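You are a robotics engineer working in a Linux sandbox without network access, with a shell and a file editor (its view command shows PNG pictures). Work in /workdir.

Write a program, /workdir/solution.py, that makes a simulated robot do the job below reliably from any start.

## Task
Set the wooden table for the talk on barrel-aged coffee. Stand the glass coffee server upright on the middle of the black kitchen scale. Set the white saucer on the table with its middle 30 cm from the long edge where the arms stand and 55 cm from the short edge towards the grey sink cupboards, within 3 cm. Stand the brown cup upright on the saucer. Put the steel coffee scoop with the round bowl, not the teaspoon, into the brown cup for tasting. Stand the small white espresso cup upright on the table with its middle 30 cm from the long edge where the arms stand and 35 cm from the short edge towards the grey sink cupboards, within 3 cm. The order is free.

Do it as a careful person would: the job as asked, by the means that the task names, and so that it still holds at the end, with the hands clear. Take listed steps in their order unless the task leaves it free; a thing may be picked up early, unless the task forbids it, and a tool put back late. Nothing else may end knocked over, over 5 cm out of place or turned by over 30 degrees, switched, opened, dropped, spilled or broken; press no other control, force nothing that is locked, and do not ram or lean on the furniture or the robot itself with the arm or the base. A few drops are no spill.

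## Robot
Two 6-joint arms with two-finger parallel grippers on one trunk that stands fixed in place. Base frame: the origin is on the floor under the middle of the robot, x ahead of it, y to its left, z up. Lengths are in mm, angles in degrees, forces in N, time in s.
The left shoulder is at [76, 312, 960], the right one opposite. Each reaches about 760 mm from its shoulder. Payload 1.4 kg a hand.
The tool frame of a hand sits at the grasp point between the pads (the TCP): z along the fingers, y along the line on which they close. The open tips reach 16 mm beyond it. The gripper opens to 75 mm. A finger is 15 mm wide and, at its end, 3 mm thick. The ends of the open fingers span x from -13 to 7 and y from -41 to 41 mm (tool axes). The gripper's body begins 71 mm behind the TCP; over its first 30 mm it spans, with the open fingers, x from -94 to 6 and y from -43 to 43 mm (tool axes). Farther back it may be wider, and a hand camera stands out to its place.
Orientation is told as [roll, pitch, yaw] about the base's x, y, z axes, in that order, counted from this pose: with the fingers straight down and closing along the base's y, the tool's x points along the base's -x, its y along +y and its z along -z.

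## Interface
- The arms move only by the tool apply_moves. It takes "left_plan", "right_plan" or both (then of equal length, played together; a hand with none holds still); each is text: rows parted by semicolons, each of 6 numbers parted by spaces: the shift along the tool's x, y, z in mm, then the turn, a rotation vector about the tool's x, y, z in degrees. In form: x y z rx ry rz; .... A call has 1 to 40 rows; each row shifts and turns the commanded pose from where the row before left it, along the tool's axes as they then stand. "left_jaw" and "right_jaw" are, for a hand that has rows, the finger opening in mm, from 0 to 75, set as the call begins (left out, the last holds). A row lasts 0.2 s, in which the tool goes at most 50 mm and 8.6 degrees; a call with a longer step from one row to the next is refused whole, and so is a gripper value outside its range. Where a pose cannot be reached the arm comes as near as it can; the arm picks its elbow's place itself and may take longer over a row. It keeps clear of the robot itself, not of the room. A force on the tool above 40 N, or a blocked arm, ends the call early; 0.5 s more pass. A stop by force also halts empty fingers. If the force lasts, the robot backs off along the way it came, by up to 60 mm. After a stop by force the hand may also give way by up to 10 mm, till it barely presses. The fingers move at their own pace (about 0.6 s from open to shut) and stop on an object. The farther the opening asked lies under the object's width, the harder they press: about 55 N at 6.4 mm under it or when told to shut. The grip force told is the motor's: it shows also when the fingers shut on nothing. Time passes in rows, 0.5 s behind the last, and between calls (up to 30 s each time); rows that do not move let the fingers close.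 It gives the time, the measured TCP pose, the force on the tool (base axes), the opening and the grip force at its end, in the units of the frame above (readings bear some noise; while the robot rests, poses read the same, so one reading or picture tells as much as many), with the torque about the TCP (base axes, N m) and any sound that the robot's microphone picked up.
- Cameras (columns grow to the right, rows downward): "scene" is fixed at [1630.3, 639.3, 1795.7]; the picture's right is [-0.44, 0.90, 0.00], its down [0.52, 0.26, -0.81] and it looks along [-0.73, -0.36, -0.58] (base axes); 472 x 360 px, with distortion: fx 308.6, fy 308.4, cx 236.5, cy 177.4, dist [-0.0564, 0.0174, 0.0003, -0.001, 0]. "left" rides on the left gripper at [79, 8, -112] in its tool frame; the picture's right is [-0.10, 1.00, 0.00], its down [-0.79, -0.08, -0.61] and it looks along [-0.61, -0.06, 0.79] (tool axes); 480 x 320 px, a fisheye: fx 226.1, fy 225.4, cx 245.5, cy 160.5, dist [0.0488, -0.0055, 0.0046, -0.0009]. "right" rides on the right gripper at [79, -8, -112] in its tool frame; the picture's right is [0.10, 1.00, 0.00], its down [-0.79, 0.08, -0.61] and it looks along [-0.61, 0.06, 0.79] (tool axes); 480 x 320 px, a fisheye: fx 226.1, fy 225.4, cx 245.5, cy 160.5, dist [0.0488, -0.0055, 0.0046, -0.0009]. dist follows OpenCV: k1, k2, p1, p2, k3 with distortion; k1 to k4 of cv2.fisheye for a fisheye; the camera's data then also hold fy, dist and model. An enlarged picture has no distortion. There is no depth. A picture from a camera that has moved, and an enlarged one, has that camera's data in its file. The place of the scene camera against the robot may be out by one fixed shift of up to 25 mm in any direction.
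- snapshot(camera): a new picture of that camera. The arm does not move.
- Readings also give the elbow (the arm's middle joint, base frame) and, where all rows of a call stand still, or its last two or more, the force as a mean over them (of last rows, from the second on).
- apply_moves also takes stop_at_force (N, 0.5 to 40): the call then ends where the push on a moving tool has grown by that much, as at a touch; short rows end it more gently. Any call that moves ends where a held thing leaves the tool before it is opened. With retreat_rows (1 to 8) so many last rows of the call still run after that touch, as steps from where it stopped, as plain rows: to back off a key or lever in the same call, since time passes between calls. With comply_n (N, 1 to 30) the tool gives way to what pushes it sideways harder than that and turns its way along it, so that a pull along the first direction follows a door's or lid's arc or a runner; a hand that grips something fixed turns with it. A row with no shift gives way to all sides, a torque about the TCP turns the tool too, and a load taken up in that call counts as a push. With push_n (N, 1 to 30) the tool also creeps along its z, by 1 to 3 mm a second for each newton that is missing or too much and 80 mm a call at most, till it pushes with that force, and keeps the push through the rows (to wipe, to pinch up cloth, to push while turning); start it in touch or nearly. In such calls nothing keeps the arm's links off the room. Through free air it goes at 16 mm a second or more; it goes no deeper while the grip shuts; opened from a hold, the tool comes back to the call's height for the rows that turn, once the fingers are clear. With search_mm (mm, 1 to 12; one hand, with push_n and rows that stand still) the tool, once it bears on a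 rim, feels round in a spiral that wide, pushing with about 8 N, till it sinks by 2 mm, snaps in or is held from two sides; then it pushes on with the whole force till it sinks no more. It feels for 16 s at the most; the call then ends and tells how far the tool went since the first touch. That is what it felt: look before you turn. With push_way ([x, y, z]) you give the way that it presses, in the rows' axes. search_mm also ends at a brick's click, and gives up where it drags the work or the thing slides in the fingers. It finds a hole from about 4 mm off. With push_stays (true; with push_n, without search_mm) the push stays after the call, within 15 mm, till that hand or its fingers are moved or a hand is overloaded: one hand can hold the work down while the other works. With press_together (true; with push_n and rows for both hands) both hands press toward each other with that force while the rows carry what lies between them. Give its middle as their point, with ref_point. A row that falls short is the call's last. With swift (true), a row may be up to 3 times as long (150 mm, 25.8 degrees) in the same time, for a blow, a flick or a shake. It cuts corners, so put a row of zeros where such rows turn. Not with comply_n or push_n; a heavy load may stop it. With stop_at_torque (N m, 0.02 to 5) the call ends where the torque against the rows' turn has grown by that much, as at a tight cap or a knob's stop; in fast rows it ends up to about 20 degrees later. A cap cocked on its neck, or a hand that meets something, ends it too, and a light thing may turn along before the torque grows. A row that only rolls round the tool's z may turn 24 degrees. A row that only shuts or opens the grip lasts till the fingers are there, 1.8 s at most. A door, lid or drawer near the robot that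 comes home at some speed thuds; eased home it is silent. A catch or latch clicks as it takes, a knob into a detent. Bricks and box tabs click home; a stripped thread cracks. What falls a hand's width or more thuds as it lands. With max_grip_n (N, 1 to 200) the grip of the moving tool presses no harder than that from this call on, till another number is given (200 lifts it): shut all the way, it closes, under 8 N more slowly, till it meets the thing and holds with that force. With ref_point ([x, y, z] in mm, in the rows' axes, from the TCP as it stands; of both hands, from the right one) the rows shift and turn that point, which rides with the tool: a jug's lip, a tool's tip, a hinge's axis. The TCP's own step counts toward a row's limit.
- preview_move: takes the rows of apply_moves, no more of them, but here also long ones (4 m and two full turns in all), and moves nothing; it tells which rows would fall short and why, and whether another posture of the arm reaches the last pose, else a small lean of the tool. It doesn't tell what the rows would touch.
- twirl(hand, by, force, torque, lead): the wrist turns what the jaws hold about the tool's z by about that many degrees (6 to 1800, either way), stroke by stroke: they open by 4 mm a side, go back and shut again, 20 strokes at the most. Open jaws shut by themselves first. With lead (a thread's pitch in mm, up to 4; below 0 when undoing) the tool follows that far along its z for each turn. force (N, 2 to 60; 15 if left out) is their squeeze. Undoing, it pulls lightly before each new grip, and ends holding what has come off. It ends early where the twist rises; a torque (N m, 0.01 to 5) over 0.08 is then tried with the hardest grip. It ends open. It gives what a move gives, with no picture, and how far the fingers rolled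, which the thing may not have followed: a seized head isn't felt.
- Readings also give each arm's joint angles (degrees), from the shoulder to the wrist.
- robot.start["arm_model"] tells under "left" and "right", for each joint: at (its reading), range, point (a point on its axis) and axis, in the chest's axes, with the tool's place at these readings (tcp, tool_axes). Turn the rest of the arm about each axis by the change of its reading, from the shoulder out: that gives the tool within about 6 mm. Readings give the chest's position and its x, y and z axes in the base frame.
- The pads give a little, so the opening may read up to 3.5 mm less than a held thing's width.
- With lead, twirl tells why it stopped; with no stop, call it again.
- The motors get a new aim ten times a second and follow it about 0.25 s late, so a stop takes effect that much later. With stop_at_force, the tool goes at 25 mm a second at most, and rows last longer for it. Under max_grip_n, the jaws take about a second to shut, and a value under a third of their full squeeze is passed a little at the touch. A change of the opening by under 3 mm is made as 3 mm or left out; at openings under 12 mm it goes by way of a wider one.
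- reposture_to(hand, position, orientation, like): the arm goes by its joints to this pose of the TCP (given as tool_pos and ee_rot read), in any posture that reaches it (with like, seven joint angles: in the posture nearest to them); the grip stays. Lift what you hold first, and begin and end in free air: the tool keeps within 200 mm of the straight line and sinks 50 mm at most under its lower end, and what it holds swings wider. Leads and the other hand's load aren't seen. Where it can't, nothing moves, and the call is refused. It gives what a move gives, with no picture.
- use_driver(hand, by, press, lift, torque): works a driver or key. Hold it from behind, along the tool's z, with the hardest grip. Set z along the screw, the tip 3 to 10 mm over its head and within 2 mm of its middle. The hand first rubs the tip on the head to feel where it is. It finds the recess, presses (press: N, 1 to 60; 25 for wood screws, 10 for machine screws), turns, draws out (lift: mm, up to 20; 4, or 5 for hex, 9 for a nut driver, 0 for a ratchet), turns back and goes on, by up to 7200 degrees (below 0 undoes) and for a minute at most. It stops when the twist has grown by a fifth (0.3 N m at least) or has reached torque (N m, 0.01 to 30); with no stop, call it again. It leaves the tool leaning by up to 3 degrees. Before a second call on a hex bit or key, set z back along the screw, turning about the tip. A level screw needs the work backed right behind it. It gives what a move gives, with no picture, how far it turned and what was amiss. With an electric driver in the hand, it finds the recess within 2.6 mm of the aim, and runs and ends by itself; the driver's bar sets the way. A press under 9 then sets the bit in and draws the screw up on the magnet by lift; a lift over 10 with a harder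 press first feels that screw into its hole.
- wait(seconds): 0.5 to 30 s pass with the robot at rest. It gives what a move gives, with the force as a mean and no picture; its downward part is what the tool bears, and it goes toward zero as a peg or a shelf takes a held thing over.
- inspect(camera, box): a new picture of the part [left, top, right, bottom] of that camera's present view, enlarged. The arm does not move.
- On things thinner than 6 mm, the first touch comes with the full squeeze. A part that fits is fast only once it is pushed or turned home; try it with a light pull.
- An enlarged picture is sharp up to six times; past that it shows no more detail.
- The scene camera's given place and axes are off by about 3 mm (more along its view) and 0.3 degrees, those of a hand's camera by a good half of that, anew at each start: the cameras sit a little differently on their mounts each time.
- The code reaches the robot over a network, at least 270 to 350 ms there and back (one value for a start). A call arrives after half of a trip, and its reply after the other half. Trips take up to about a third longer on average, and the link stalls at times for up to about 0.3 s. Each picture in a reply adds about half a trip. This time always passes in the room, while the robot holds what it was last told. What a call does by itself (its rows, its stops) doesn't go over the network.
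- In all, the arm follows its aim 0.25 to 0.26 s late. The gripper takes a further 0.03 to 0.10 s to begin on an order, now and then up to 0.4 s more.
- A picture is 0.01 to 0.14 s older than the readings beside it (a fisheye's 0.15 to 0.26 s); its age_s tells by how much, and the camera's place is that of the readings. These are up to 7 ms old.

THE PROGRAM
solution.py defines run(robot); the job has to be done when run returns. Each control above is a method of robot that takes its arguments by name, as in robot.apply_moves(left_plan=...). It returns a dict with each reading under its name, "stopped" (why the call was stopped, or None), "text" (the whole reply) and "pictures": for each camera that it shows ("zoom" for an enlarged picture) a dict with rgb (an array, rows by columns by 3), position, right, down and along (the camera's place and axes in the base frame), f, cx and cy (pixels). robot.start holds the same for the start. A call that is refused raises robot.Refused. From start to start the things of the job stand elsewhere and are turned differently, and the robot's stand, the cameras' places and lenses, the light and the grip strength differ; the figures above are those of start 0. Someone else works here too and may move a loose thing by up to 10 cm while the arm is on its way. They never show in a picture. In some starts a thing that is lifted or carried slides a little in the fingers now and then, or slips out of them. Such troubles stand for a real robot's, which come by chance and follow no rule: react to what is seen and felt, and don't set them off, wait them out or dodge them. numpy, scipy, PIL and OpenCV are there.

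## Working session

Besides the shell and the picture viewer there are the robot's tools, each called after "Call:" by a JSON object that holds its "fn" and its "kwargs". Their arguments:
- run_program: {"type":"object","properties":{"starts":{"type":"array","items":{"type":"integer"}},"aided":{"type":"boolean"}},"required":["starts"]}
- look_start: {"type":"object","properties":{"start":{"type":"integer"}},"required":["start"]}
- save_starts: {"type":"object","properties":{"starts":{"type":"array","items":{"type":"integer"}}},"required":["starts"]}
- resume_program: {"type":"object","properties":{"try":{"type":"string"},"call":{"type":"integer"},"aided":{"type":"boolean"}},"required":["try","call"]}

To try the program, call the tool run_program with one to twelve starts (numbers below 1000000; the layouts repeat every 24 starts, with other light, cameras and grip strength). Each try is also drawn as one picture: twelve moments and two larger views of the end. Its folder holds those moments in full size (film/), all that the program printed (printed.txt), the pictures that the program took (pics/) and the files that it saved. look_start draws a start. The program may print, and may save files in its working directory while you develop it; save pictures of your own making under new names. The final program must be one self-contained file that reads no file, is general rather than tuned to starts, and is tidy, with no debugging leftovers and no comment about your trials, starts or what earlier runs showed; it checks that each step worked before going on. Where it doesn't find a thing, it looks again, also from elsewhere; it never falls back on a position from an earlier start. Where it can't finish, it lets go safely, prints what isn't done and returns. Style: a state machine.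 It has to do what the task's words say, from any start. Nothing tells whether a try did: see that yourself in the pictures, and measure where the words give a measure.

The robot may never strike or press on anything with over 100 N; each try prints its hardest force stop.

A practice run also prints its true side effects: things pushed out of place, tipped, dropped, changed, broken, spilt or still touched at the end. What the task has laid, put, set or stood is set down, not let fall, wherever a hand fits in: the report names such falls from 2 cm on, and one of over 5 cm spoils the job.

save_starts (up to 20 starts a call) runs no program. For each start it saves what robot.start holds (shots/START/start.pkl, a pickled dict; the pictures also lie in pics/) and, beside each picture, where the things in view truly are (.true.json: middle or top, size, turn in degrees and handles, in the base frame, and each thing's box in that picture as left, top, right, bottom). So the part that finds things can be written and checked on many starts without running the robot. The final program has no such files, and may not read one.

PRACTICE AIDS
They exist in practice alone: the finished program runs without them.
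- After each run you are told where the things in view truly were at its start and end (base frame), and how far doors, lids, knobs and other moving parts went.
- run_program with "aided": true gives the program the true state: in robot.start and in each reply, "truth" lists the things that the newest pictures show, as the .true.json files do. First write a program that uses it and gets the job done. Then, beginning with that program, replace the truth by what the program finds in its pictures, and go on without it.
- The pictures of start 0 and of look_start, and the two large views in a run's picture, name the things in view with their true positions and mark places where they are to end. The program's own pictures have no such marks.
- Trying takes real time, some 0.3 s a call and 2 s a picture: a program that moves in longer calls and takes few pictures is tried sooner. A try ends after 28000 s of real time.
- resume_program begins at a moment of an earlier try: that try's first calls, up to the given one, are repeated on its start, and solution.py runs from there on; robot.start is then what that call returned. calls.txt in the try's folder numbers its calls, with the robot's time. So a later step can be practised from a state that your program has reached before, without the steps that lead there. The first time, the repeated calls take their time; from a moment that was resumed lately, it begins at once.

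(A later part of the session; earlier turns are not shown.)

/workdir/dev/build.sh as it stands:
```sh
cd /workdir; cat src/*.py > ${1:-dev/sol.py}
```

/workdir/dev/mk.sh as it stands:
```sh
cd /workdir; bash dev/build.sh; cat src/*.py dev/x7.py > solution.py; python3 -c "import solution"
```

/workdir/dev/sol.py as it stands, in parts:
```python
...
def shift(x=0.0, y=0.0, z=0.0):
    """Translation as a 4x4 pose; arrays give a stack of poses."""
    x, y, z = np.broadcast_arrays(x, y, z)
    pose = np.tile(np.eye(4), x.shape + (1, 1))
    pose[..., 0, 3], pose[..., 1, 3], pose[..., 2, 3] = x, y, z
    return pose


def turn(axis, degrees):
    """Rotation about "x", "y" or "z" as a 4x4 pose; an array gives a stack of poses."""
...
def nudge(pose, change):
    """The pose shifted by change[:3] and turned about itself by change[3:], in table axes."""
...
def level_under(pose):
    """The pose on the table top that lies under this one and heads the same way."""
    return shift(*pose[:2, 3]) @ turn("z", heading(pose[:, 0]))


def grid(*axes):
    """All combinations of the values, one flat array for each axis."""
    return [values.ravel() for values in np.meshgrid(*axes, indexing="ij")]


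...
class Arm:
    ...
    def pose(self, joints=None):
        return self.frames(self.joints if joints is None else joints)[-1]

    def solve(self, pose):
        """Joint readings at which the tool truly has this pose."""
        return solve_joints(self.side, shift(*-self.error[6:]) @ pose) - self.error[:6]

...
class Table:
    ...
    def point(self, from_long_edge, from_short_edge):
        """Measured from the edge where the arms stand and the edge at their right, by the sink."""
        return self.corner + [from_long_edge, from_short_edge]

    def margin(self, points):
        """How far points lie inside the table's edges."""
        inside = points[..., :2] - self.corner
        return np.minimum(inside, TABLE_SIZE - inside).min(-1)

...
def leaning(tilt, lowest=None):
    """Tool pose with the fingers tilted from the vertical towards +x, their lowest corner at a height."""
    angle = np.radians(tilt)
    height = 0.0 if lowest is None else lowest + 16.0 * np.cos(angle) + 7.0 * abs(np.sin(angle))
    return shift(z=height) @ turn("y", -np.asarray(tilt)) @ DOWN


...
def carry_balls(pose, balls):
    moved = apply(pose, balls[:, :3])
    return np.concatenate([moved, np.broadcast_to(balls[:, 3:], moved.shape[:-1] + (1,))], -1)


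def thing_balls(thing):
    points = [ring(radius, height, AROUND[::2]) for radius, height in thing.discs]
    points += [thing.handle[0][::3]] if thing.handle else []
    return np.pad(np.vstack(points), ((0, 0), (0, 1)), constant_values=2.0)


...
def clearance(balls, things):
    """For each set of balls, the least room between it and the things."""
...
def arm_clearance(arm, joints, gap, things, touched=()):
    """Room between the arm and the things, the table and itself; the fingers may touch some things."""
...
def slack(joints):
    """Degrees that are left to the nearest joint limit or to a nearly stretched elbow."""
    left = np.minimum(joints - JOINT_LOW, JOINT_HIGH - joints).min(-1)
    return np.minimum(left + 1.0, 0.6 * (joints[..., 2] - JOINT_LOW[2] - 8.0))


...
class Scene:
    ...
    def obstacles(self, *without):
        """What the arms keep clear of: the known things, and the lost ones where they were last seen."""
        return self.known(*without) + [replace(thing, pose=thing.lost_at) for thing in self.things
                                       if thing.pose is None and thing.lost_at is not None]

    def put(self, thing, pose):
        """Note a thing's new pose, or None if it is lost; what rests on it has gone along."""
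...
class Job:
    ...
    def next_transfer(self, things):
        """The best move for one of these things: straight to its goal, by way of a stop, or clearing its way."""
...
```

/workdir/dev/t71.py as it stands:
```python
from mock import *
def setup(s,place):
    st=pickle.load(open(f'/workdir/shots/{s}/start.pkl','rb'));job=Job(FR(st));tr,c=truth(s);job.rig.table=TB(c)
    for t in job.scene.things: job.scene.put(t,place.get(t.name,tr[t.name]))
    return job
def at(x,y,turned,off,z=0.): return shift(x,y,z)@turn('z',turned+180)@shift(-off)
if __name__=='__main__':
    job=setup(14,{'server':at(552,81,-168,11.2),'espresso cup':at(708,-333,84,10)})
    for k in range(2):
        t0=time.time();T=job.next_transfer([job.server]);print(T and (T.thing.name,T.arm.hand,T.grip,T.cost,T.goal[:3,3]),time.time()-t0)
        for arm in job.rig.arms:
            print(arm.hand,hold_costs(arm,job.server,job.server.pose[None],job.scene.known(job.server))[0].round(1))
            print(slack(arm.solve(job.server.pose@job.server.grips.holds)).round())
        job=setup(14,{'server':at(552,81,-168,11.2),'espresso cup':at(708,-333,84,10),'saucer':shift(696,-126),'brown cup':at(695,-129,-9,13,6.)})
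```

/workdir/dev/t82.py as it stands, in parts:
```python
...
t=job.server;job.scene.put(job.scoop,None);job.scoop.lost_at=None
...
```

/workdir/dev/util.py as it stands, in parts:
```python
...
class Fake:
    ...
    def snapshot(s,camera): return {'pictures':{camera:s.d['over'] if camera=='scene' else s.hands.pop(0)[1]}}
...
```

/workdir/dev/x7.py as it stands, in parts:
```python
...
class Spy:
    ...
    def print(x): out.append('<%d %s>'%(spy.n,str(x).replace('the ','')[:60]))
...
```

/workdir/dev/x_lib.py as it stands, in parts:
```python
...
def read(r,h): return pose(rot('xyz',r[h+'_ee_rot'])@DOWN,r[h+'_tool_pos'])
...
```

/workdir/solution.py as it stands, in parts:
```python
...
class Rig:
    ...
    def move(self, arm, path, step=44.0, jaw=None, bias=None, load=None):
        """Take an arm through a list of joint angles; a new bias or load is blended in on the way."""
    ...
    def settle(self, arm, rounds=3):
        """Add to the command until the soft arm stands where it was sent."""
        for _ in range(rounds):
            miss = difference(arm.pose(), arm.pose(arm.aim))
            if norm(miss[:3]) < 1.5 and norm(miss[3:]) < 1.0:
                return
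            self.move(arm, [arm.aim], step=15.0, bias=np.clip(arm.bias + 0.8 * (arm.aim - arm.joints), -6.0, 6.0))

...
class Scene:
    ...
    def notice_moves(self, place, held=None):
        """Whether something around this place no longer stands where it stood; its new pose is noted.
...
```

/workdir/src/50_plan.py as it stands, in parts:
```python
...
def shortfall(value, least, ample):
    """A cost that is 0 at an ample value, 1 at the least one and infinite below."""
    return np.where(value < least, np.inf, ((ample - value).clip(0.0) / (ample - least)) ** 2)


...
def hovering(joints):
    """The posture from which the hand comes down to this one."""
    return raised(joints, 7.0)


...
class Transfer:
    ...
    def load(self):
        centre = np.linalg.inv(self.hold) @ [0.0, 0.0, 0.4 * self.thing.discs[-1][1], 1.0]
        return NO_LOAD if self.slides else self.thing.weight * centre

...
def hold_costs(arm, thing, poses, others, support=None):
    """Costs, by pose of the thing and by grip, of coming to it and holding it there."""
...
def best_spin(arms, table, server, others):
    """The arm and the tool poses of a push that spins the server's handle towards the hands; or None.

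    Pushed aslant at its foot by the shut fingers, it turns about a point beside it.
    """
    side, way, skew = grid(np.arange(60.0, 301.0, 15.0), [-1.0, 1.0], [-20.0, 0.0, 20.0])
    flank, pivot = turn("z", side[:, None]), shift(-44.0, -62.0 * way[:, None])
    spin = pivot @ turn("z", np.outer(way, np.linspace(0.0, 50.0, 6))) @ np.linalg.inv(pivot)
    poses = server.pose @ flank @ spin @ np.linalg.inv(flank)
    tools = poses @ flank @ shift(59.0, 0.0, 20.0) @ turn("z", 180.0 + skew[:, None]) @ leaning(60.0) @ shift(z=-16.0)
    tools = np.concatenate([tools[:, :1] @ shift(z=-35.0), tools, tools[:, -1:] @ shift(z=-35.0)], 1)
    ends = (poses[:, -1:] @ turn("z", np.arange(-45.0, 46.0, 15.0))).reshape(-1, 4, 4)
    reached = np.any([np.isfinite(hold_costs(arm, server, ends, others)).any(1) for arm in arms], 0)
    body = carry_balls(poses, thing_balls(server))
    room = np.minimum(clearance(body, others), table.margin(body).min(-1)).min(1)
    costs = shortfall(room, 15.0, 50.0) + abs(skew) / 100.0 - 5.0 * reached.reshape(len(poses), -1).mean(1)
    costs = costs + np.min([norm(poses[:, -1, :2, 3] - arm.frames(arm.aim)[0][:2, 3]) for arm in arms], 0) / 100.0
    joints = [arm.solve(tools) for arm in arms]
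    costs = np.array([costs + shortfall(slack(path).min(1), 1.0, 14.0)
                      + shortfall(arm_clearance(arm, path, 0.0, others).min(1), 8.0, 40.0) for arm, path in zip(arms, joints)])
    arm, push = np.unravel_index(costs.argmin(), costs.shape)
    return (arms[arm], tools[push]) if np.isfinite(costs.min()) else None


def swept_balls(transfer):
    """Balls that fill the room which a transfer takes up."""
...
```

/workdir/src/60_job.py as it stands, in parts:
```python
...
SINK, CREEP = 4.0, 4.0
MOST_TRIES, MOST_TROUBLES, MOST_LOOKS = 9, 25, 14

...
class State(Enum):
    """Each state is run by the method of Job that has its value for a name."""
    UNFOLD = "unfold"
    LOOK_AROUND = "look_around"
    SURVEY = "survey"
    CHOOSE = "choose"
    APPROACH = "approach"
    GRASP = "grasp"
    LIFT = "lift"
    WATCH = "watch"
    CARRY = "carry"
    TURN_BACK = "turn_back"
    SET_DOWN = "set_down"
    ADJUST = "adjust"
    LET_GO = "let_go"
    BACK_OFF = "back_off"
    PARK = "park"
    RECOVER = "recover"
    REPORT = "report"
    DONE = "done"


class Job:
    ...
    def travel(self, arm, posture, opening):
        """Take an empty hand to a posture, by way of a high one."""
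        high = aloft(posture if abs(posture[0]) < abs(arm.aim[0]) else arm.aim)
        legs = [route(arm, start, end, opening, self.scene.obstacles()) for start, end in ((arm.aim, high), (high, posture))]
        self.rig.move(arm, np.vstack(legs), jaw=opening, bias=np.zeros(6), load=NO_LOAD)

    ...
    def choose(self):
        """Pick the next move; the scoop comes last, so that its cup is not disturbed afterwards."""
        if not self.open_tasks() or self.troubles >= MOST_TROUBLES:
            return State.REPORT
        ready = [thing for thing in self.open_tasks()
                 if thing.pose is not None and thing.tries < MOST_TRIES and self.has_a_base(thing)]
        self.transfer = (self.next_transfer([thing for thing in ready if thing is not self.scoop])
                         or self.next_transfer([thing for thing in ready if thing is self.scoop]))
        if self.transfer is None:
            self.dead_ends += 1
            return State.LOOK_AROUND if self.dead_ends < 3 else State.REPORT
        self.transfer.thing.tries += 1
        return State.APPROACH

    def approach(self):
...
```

```bash
cd /workdir/dev; cat > t83.py <<'EOF'
from t71 import *
job=setup(14,{'server':at(552,81,-168,11.2),'espresso cup':at(708,-333,84,10),'saucer':shift(696,-126),'brown cup':at(695,-129,-9,13,6.)})
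server=job.server;job.scene.put(job.scoop,None);job.scoop.lost_at=None;others=job.scene.obstacles(server);table=job.rig.table
print(server.place,job.scale.place,[(o.name,clearance(carry_balls(server.pose,thing_balls(server)),[o]).round()) for o in others])
side, way = grid(np.arange(60.0, 301.0, 15.0), [-1.0, 1.0])
flank, pivot = turn("z", side[:, None]), shift(-44.0, -62.0 * way[:, None])
spin = pivot @ turn("z", np.outer(way, np.linspace(0.0, 50.0, 6))) @ np.linalg.inv(pivot)
poses = server.pose @ flank @ spin @ np.linalg.inv(flank)
tools = poses @ flank @ shift(59.0, 0.0, 20.0) @ turn("z", 180.0) @ leaning(60.0) @ shift(z=-16.0)
body = carry_balls(poses, thing_balls(server))
room = np.minimum(clearance(body, others), table.margin(body).min(-1)).min(1)
for k in range(len(side)):
    print(side[k],way[k],poses[k,-1,:2,3].round(),room[k].round(),*[(slack(a.solve(tools[k])).min().round(),arm_clearance(a,a.solve(tools[k]),0.,others).min().round()) for a in job.rig.arms])
EOF
python3 t83.py | sed 's/np.float64//g'
```

```text
[541.   78.7] [720. 259.] [('scale', (62.0)), ('saucer', (118.0)), ('brown cup', (154.0)), ('espresso cup', (200.0))]
60.0 -1.0 [533.  15.] 62.0 ((-52.0), (0.0)) ((-61.0), (0.0))
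60.0 1.0 [511.  22.] 49.0 ((-27.0), (0.0)) ((-54.0), (0.0))
75.0 -1.0 [549.  15.] 59.0 ((-47.0), (0.0)) ((-60.0), (0.0))
75.0 1.0 [526.  16.] 62.0 ((8.0), (0.0)) ((-52.0), (0.0))
90.0 -1.0 [565.  19.] 53.0 ((-39.0), (0.0)) ((-56.0), (0.0))
90.0 1.0 [543.  14.] 62.0 ((32.0), (0.0)) ((-47.0), (0.0))
105.0 -1.0 [580.  28.] 52.0 ((-26.0), (0.0)) ((-54.0), (0.0))
105.0 1.0 [559.  17.] 61.0 ((42.0), (0.0)) ((-39.0), (0.0))
120.0 -1.0 [592.  39.] 56.0 ((-9.0), (0.0)) ((-51.0), (0.0))
120.0 1.0 [575.  24.] 55.0 ((44.0), (0.0)) ((-25.0), (0.0))
135.0 -1.0 [600.  54.] 49.0 ((10.0), (0.0)) ((-46.0), (0.0))
135.0 1.0 [588.  35.] 55.0 ((33.0), (0.0)) ((-9.0), (0.0))
150.0 -1.0 [605.  70.] 39.0 ((31.0), (0.0)) ((-38.0), (0.0))
150.0 1.0 [598.  48.] 61.0 ((13.0), (0.0)) ((8.0), (0.0))
165.0 -1.0 [605.  87.] 25.0 ((43.0), (0.0)) ((-25.0), (0.0))
165.0 1.0 [604.  64.] 50.0 ((-9.0), (0.0)) ((30.0), (0.0))
180.0 -1.0 [600. 103.] 12.0 ((43.0), (0.0)) ((-9.0), (0.0))
180.0 1.0 [605.  81.] 34.0 ((-24.0), (0.0)) ((29.0), (0.0))
195.0 -1.0 [592. 118.] 5.0 ((32.0), (0.0)) ((-9.0), (0.0))
195.0 1.0 [603.  97.] 20.0 ((-37.0), (0.0)) ((14.0), (0.0))
210.0 -1.0 [580. 130.] -5.0 ((13.0), (0.0)) ((-9.0), (0.0))
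210.0 1.0 [596. 112.] 5.0 ((-46.0), (0.0)) ((-9.0), (0.0))
225.0 -1.0 [566. 138.] 4.0 ((-25.0), (0.0)) ((23.0), (0.0))
225.0 1.0 [585. 125.] -3.0 ((-51.0), (0.0)) ((-9.0), (0.0))
240.0 -1.0 [550. 142.] 12.0 ((-39.0), (0.0)) ((34.0), (0.0))
240.0 1.0 [572. 135.] 4.0 ((-55.0), (0.0)) ((-16.0), (0.0))
255.0 -1.0 [533. 142.] 25.0 ((-47.0), (0.0)) ((22.0), (0.0))
255.0 1.0 [556. 141.] 5.0 ((-57.0), (0.0)) ((-32.0), (0.0))
270.0 -1.0 [517. 138.] 41.0 ((-52.0), (0.0)) ((-9.0), (0.0))
270.0 1.0 [539. 143.] 19.0 ((-58.0), (0.0)) ((-43.0), (0.0))
285.0 -1.0 [502. 130.] 41.0 ((-55.0), (0.0)) ((-16.0), (0.0))
285.0 1.0 [523. 140.] 34.0 ((-61.0), (0.0)) ((-49.0), (0.0))
300.0 -1.0 [490. 118.] 29.0 ((-57.0), (0.0)) ((-33.0), (0.0))
300.0 1.0 [507. 133.] 42.0 ((-61.0), (0.0)) ((-53.0), (0.0))
```

```bash
cd /workdir; sed -i 's/turn("z", 180.0 + skew\[:, None\]) @ leaning(60.0)/turn("z", 180.0 + skew[:, None]) @ leaning(48.0)/' src/50_plan.py; bash dev/build.sh; cd dev; python3 t82.py; cat > t84.py <<'EOF'
from t71 import *
# random dead ends near the way to the scale
rng=np.random.default_rng(0);n=ok1=ok2=0
for s in range(24):
    job=setup(s,{});t=job.server;start=t.pose;goal=job.scale.seat_point;tb=job.rig.table;arms=job.rig.arms
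    job.scene.put(job.saucer,shift(*tb.point(300,550)));job.scene.put(job.espresso,shift(*tb.point(300,350)));job.scene.put(job.cup,shift(*tb.point(300,550),6.));job.scene.put(job.scoop,None);job.scoop.lost_at=None
    out=[]
    for k in range(400):
        p=start[:2,3]+rng.uniform(0,1)*(goal[:2]-start[:2,3])+rng.normal(0,40,2);t.pose=shift(*p)@turn('z',rng.uniform(-70,70));others=job.scene.obstacles(t)
        if clearance(carry_balls(t.pose,thing_balls(t)),others)<3: continue
        reach=lambda:any(np.isfinite(hold_costs(a,t,t.pose[None],others)).any() for a in arms)
        if reach(): continue
        n+=1;res=''
        for it in range(3):
            r=best_spin(arms,tb,t,others)
            if r is None: res+='N';break
            arm,tools=r;t.pose=tools[-2]@np.linalg.inv(tools[1])@t.pose;res+=arm.hand[0]
            if reach(): res+='+';ok1+=it==0;ok2+=1;break
        out.append(res)
        if len(out)>=5:break
    print(s,out,flush=True)
print(n,ok1,ok2)
EOF
python3 t84.py
```

```text
0.20758461952209473
right [541.   78.7] 12.0 [720. 259.]
[[550.  -5.  43.  82.   9.]
 [553.  21.  20.  82.   9.]
 [534.  29.  20.  72.  23.]
 [517.  41.  20.  62.  30.]
 [502.  56.  20.  52.  33.]
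 [489.  73.  20.  42.  34.]
 [480.  92.  20.  32.  32.]
 [458.  78.  43.  32.  35.]]
[ -7.  -8.   0.  -1.   1.  -2.  10.   8.   1.  -5.  15.  11.  22.  19.  10.   2.  24.  19.  43.  39.  37.  24.  51.  37.  62.  54.  51.  85.  98. 116. 123.] [ 24.  24.  16.  16.  48.  48.  28.  28.  77.  77.  59.  59.  42.  42. 114. 114.  87.  87.  61.  61. 128. 128. 103. 103.  78.  78. 108. 130.  90.  64.  20.]
0 []
1 ['l+', 'l+', 'l+', 'l+', 'lrN']
2 ['N']
3 ['N', 'N', 'N', 'N', 'N']
4 ['N', 'N']
5 ['l+', 'l+', 'N', 'N']
6 ['N', 'N', 'N']
7 ['l+', 'N', 'N', 'N', 'N']
8 ['N', 'l+', 'N', 'l+', 'N']
9 ['l+', 'l+', 'llN', 'N', 'r+']
10 ['N', 'r+', 'r+', 'lN', 'rN']
11 ['ll+']
12 []
13 ['lll', 'N', 'l+', 'N', 'l+']
14 ['l+', 'l+', 'r+', 'r+', 'l+']
15 []
16 ['l+', 'r+', 'N', 'N', 'N']
17 ['N', 'l+', 'l+', 'N', 'N']
18 ['N', 'N', 'N']
19 ['N', 'N', 'N', 'N', 'N']
20 ['llN', 'N', 'l+', 'l+', 'l+']
21 ['lN']
22 ['N', 'N', 'lll', 'l+', 'l+']
23 ['N', 'N', 'N', 'N', 'N']
85 30 31
```

```bash
cd /workdir; python3 - <<'EOF'
p='src/50_plan.py';s=open(p).read()
s=s.replace('''    room = np.minimum(clearance(body, others), table.margin(body).min(-1)).min(1)
    costs = shortfall(room, 15.0, 50.0) +''','''    room = np.minimum(clearance(body, others), table.margin(body).min(-1) - 20.0)
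    costs = shortfall(room.min(1), min(5.0, room[0, 0] - 1.0), 40.0) +''')
open(p,'w').write(s)
EOF
bash dev/build.sh; cd dev; cat > t85.py <<'EOF'
from t71 import *
import os
rng=np.random.default_rng(0);n=ok1=ok2=0
if not os.path.exists('dead.pkl'):
    D=[]
    for s in range(24):
        job=setup(s,{});t=job.server;arms=job.rig.arms;tb=job.rig.table
        for it in range(3):
            T=job.next_transfer([t])
            if T is None or T.goal[2,3]>3: break
            job.scene.put(T.thing,T.goal)
        if T is None: continue
        job.scene.put(job.saucer,shift(*tb.point(300,550)));job.scene.put(job.espresso,shift(*tb.point(300,350)));job.scene.put(job.cup,shift(*tb.point(300,550),6.));job.scene.put(job.scoop,None);job.scoop.lost_at=None
        m=0
        for k in range(60):
            t.pose=nudge(level_under(T.way[rng.integers(len(T.way))]),[*rng.normal(0,15,2),0,0,0,rng.normal(0,40)]);others=job.scene.obstacles(t)
            if clearance(carry_balls(t.pose,thing_balls(t)),others)<0: continue
            m+=1
            if not any(np.isfinite(hold_costs(a,t,t.pose[None],others)).any() for a in arms): D.append((s,t.pose))
        print(s,m,sum(d[0]==s for d in D),end='; ',flush=True)
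    pickle.dump(D,open('dead.pkl','wb'))
for s,pose in pickle.load(open('dead.pkl','rb')):
    job=setup(s,{});t=job.server;arms=job.rig.arms;tb=job.rig.table
    job.scene.put(job.saucer,shift(*tb.point(300,550)));job.scene.put(job.espresso,shift(*tb.point(300,350)));job.scene.put(job.cup,shift(*tb.point(300,550),6.));job.scene.put(job.scoop,None);job.scoop.lost_at=None
    t.pose=pose;others=job.scene.obstacles(t);n+=1;res='';room=clearance(carry_balls(t.pose,thing_balls(t)),others)
    free=any(np.isfinite(hold_costs(a,t,t.pose[None],[])).any() for a in arms)
    for it in range(3):
        r=best_spin(arms,tb,t,others)
        if r is None: res+='N';break
        arm,tools=r;t.pose=tools[-2]@np.linalg.inv(tools[1])@t.pose;res+=arm.hand[0]
        if any(np.isfinite(hold_costs(a,t,t.pose[None],others)).any() for a in arms): res+='+';ok1+=it==0;ok2+=1;break
    print(s,res,'%.0f'%room,'blocked'*free,end=' | ')
print(n,ok1,ok2)
EOF
python3 t85.py
```

```text
0 12 0; 1 17 0; 2 24 0; 3 15 0; 4 24 0; 5 22 1; 6 14 0; 7 26 0; 8 11 0; 9 30 5; 10 25 4; 11 47 3; 12 25 1; 13 21 0; 14 36 8; 15 34 0; 16 8 1; 17 31 1; 18 20 0; 19 14 2; 20 21 0; 21 22 0; 22 21 0; 23 15 1; 5 l+ 2 blocked | 9 l+ 54 blocked | 9 ll+ 2  | 9 l+ 17  | 9 l+ 44 blocked | 9 lN 13  | 10 rN 24 blocked | 10 l+ 11 blocked | 10 l+ 46 blocked | 10 lN 14 blocked | 11 l+ 23 blocked | 11 l+ 20 blocked | 11 l+ 37 blocked | 12 llN 7 blocked | 14 l+ 64 blocked | 14 l+ 36 blocked | 14 l+ 9  | 14 l+ 30  | 14 r+ 53  | 14 r+ 63 blocked | 14 r+ 92  | 14 N 19 blocked | 16 l+ 12 blocked | 17 ll+ 26  | 19 r+ 14 blocked | 19 N 4 blocked | 23 N 6 blocked | 27 18 20
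```

```bash
cd /workdir; python3 - <<'EOF'
p='src/60_job.py';s=open(p).read()
s=s.replace('''MOST_TRIES, MOST_TROUBLES, MOST_LOOKS = 9, 25, 14''','''MOST_TRIES, MOST_TROUBLES, MOST_LOOKS, MOST_DEAD_ENDS = 9, 25, 14, 5''')
s=s.replace('''    CHOOSE = "choose"
''','''    CHOOSE = "choose"
    DEAD_END = "dead_end"
    SPIN_SERVER = "spin_server"
''')
s=s.replace('''            self.dead_ends += 1
            return State.LOOK_AROUND if self.dead_ends < 3 else State.REPORT
        self.transfer.thing.tries += 1
        return State.APPROACH
''','''            return State.DEAD_END
        self.transfer.thing.tries += 1
        return State.APPROACH

    def dead_end(self):
        """No move is open: look again, and if the server still waits on the table, try to get at it."""
        self.dead_ends += 1
        if self.dead_ends >= MOST_DEAD_ENDS:
            return State.REPORT
        stranded = self.server.pose is not None and self.server.rests_on is None
        return State.SPIN_SERVER if stranded and self.dead_ends > 1 else State.LOOK_AROUND

    def spin_server(self):
        """Push the server round with shut fingers, to bring its handle within reach."""
        server = self.server
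        arm, tools = best_spin(self.rig.arms, self.rig.table, server, self.scene.obstacles(server))
        if arm is None:
            return State.LOOK_AROUND
        path = arm.solve(tools)
        self.travel(arm, hovering(path[0]), 0.0)
        if not self.scene.notice_moves(server.place):
            self.rig.move(arm, path[:1], step=25.0)
            self.rig.settle(arm, 2)
            self.rig.move(arm, path[1:], step=6.0)
            self.scene.put(server, tools[-2] @ np.linalg.inv(tools[1]) @ server.pose)
            self.rig.move(arm, [hovering(arm.aim)], step=25.0, bias=np.zeros(6))
        return State.PARK
''')
open(p,'w').write(s)
p='src/50_plan.py';s=open(p).read()
s=s.replace('''if np.isfinite(costs.min()) else None


def swept''','''if np.isfinite(costs.min()) else (None, None)


def swept''').replace("towards the hands; or None.","towards the hands; or two Nones.")
open(p,'w').write(s)
EOF
cat > dev/x8.py <<'EOF'

_run=run
class Shim:
    def __init__(s,r):
        s.r=r;s.Refused=r.Refused;a=r.snapshot(camera='left');b=r.snapshot(camera='right');s.start=dict(r.wait(seconds=0.5));s.start['pictures']={**a['pictures'],**b['pictures']}
    def __getattr__(s,n): return getattr(s.r,n)
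def run(robot): _run(Shim(robot))
EOF
bash dev/mk.sh; cat dev/x8.py >> solution.py; python3 -c "import solution"
```

```text
(no output)
```

Call:
{"fn": "resume_program", "kwargs": {"try": "028_start86", "call": 483, "aided": true}}

```text
start 86: the program ran to its end; ended at 1656 s after 369 calls; force stops 0; side effects: none; picture: runs/038_start86/film.png
truly, at the start (base frame, mm): coffee server middle [493.0, 76.0, 960.0], turned -147.0 degrees; kitchen scale pan top [738.0, 259.0, 918.0], turned -90.0 degrees; saucer middle [783.0, -17.0, 910.0], turned 96.0 degrees; tasting table top [900.0, -75.0, 900.0], turned -90.0 degrees; coffee cup middle [531.0, -97.0, 929.0], turned 10.0 degrees; espresso cup middle [516.0, -232.0, 922.0], turned 86.0 degrees; coffee scoop middle [455.0, 288.0, 912.0], turned -101.0 degrees; server lid middle [484.0, 70.0, 1017.0], turned -147.0 degrees; kitchen scale middle [720.0, 259.0, 909.0], turned -90.0 degrees
truly, at the end (base frame, mm): coffee server middle [729.0, 249.0, 978.0], turned 52.0 degrees; kitchen scale pan top [738.0, 259.0, 918.0], turned -90.0 degrees; saucer middle [696.0, -126.0, 910.0], turned 96.0 degrees; tasting table top [900.0, -75.0, 900.0], turned -90.0 degrees; coffee cup middle [682.0, -126.0, 935.0], turned -17.0 degrees; espresso cup middle [708.0, -333.0, 922.0], turned 84.0 degrees; coffee scoop middle [666.0, -142.0, 959.0], turned -159.0 degrees
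truly, parts that move: kitchen scale tare button slides from 0 (shut) to 2 (open) mm: -0 at the start, -0 to -0 on the way, -0 at the end
LOOK[4, 4] LOOK[8, 8] LOOK[12, 12] bro/r35 LOOK[16, 16] LOOK[20, 20] LOOK[24, 24] LOOK[27, 28] ser*/r19 ser/l19 cpu 160
```

```bash
cd /workdir/dev; python3 - <<'EOF'
import pickle,numpy as np,re
L=pickle.load(open('/workdir/runs/038_start86/log.pkl','rb'))
last=None
for e in L:
    if e['state'] in('spin_server',) or (last=='spin_server'):
        t=e['truth'].get('coffee server',{})
        f=re.findall(r'(\w+)_wrist_force: (\[.*?\])',e.get('text',''))
        print(e['n'],e['state'],e['call'],t.get('centre'),t.get('yaw'),t.get('tilt'),f)
    last=e['state']
n=[e['n'] for e in L if e['state']=='spin_server'][-1]
for e in L:
    if e['n']>n and e['state']=='approach':
        t=e['truth'].get('coffee server',{});print(e['n'],t.get('centre'),t.get('yaw'),e['poses']['server'][:2,3]);break
EOF
```

```text
191 spin_server apply_moves [552.0, 81.0, 960.0] -168.0 0 [('left', '[0.9, -0.1, 1.4]'), ('right', '[-12.0, -2.1, -5.0]')]
192 spin_server inspect [552.0, 81.0, 960.0] -168.0 0 []
193 spin_server apply_moves [552.0, 81.0, 960.0] -168.0 0 [('left', '[0.9, -0.1, 1.5]'), ('right', '[-8.7, -3.3, -2.7]')]
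194 spin_server apply_moves [552.0, 81.0, 960.0] -168.0 0 [('left', '[0.4, 0.6, 0.6]'), ('right', '[0.3, 0.7, 0.4]')]
195 spin_server apply_moves [549.0, 105.0, 960.0] 172.0 0 [('left', '[0.5, 1.1, 0.8]'), ('right', '[3.3, -0.4, 0.5]')]
196 spin_server apply_moves [550.0, 108.0, 960.0] 169.0 0 [('left', '[0.4, 0.6, 0.7]'), ('right', '[4.5, 2.9, -0.2]')]
197 spin_server apply_moves [550.0, 108.0, 960.0] 169.0 0 [('left', '[0.1, 0.0, 2.1]'), ('right', '[3.8, 3.8, 0.2]')]
198 park apply_moves [550.0, 108.0, 960.0] 169.0 0 [('left', '[0.5, 0.0, 0.8]'), ('right', '[1.0, -0.2, -0.2]')]
227 spin_server apply_moves [550.0, 108.0, 960.0] 169.0 0 [('left', '[0.3, -0.8, -0.2]'), ('right', '[-4.4, -0.7, -0.6]')]
228 spin_server inspect [550.0, 108.0, 960.0] 169.0 0 []
229 spin_server apply_moves [550.0, 108.0, 960.0] 169.0 0 [('left', '[-1.1, -0.6, 0.4]'), ('right', '[-6.8, -2.4, -1.2]')]
230 spin_server apply_moves [550.0, 108.0, 960.0] 169.0 0 [('left', '[0.4, 0.2, -0.6]'), ('right', '[-3.4, -1.4, -0.5]')]
231 spin_server apply_moves [545.0, 132.0, 960.0] 147.0 0 [('left', '[0.2, -0.3, -0.3]'), ('right', '[-5.7, -5.6, -1.3]')]
232 spin_server apply_moves [547.0, 135.0, 960.0] 143.0 0 [('left', '[0.4, -0.5, 0.0]'), ('right', '[4.5, 4.7, 0.4]')]
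233 spin_server apply_moves [547.0, 135.0, 960.0] 143.0 0 [('left', '[-0.2, 0.5, -0.1]'), ('right', '[3.1, 3.5, -1.6]')]
234 park apply_moves [547.0, 135.0, 960.0] 143.0 0 [('left', '[0.3, 0.3, -0.7]'), ('right', '[1.5, 0.7, 1.1]')]
263 [547.0, 135.0, 960.0] 143.0 [528.71685739 136.87076307]
```

View /workdir/runs/038_start86/film.png

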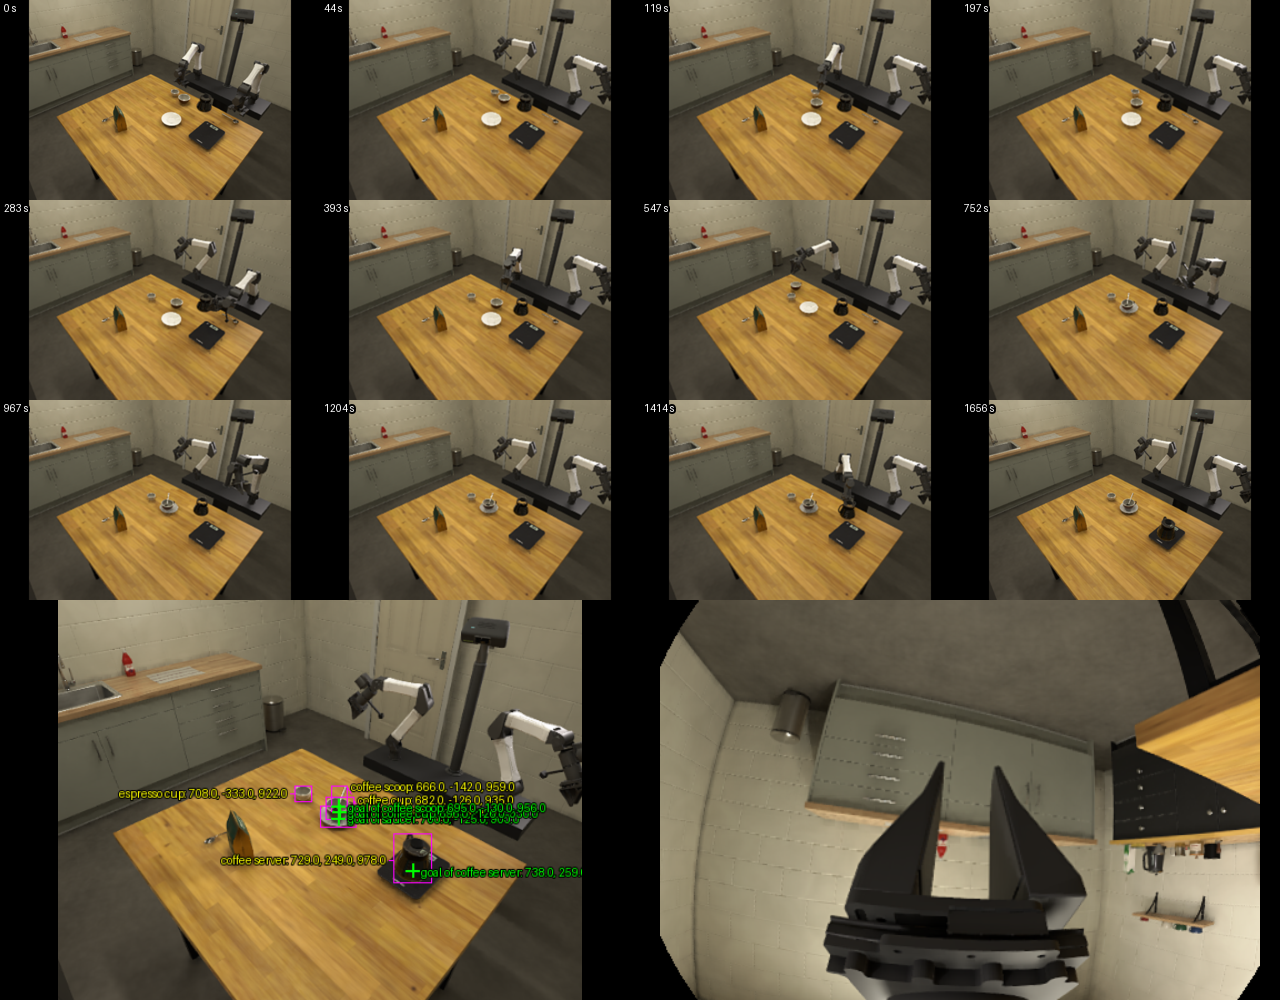

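```bash
cd /workdir; sed -i 's/shift(59.0, 0.0, 20.0)/shift(55.0, 0.0, 20.0)/' src/50_plan.py; sed -i 's/= 9, 25, 14, 5/= 9, 25, 16, 6/' src/60_job.py; bash dev/mk.sh; grep -n "55.0, 0.0, 20.0\|MOST_DEAD" solution.py
```

```text
1299:    tools = poses @ flank @ shift(55.0, 0.0, 20.0) @ turn("z", 180.0 + skew[:, None]) @ leaning(48.0) @ shift(z=-16.0)
1499:MOST_TRIES, MOST_TROUBLES, MOST_LOOKS, MOST_DEAD_ENDS = 9, 25, 16, 6
1740:        if self.dead_ends >= MOST_DEAD_ENDS:
```

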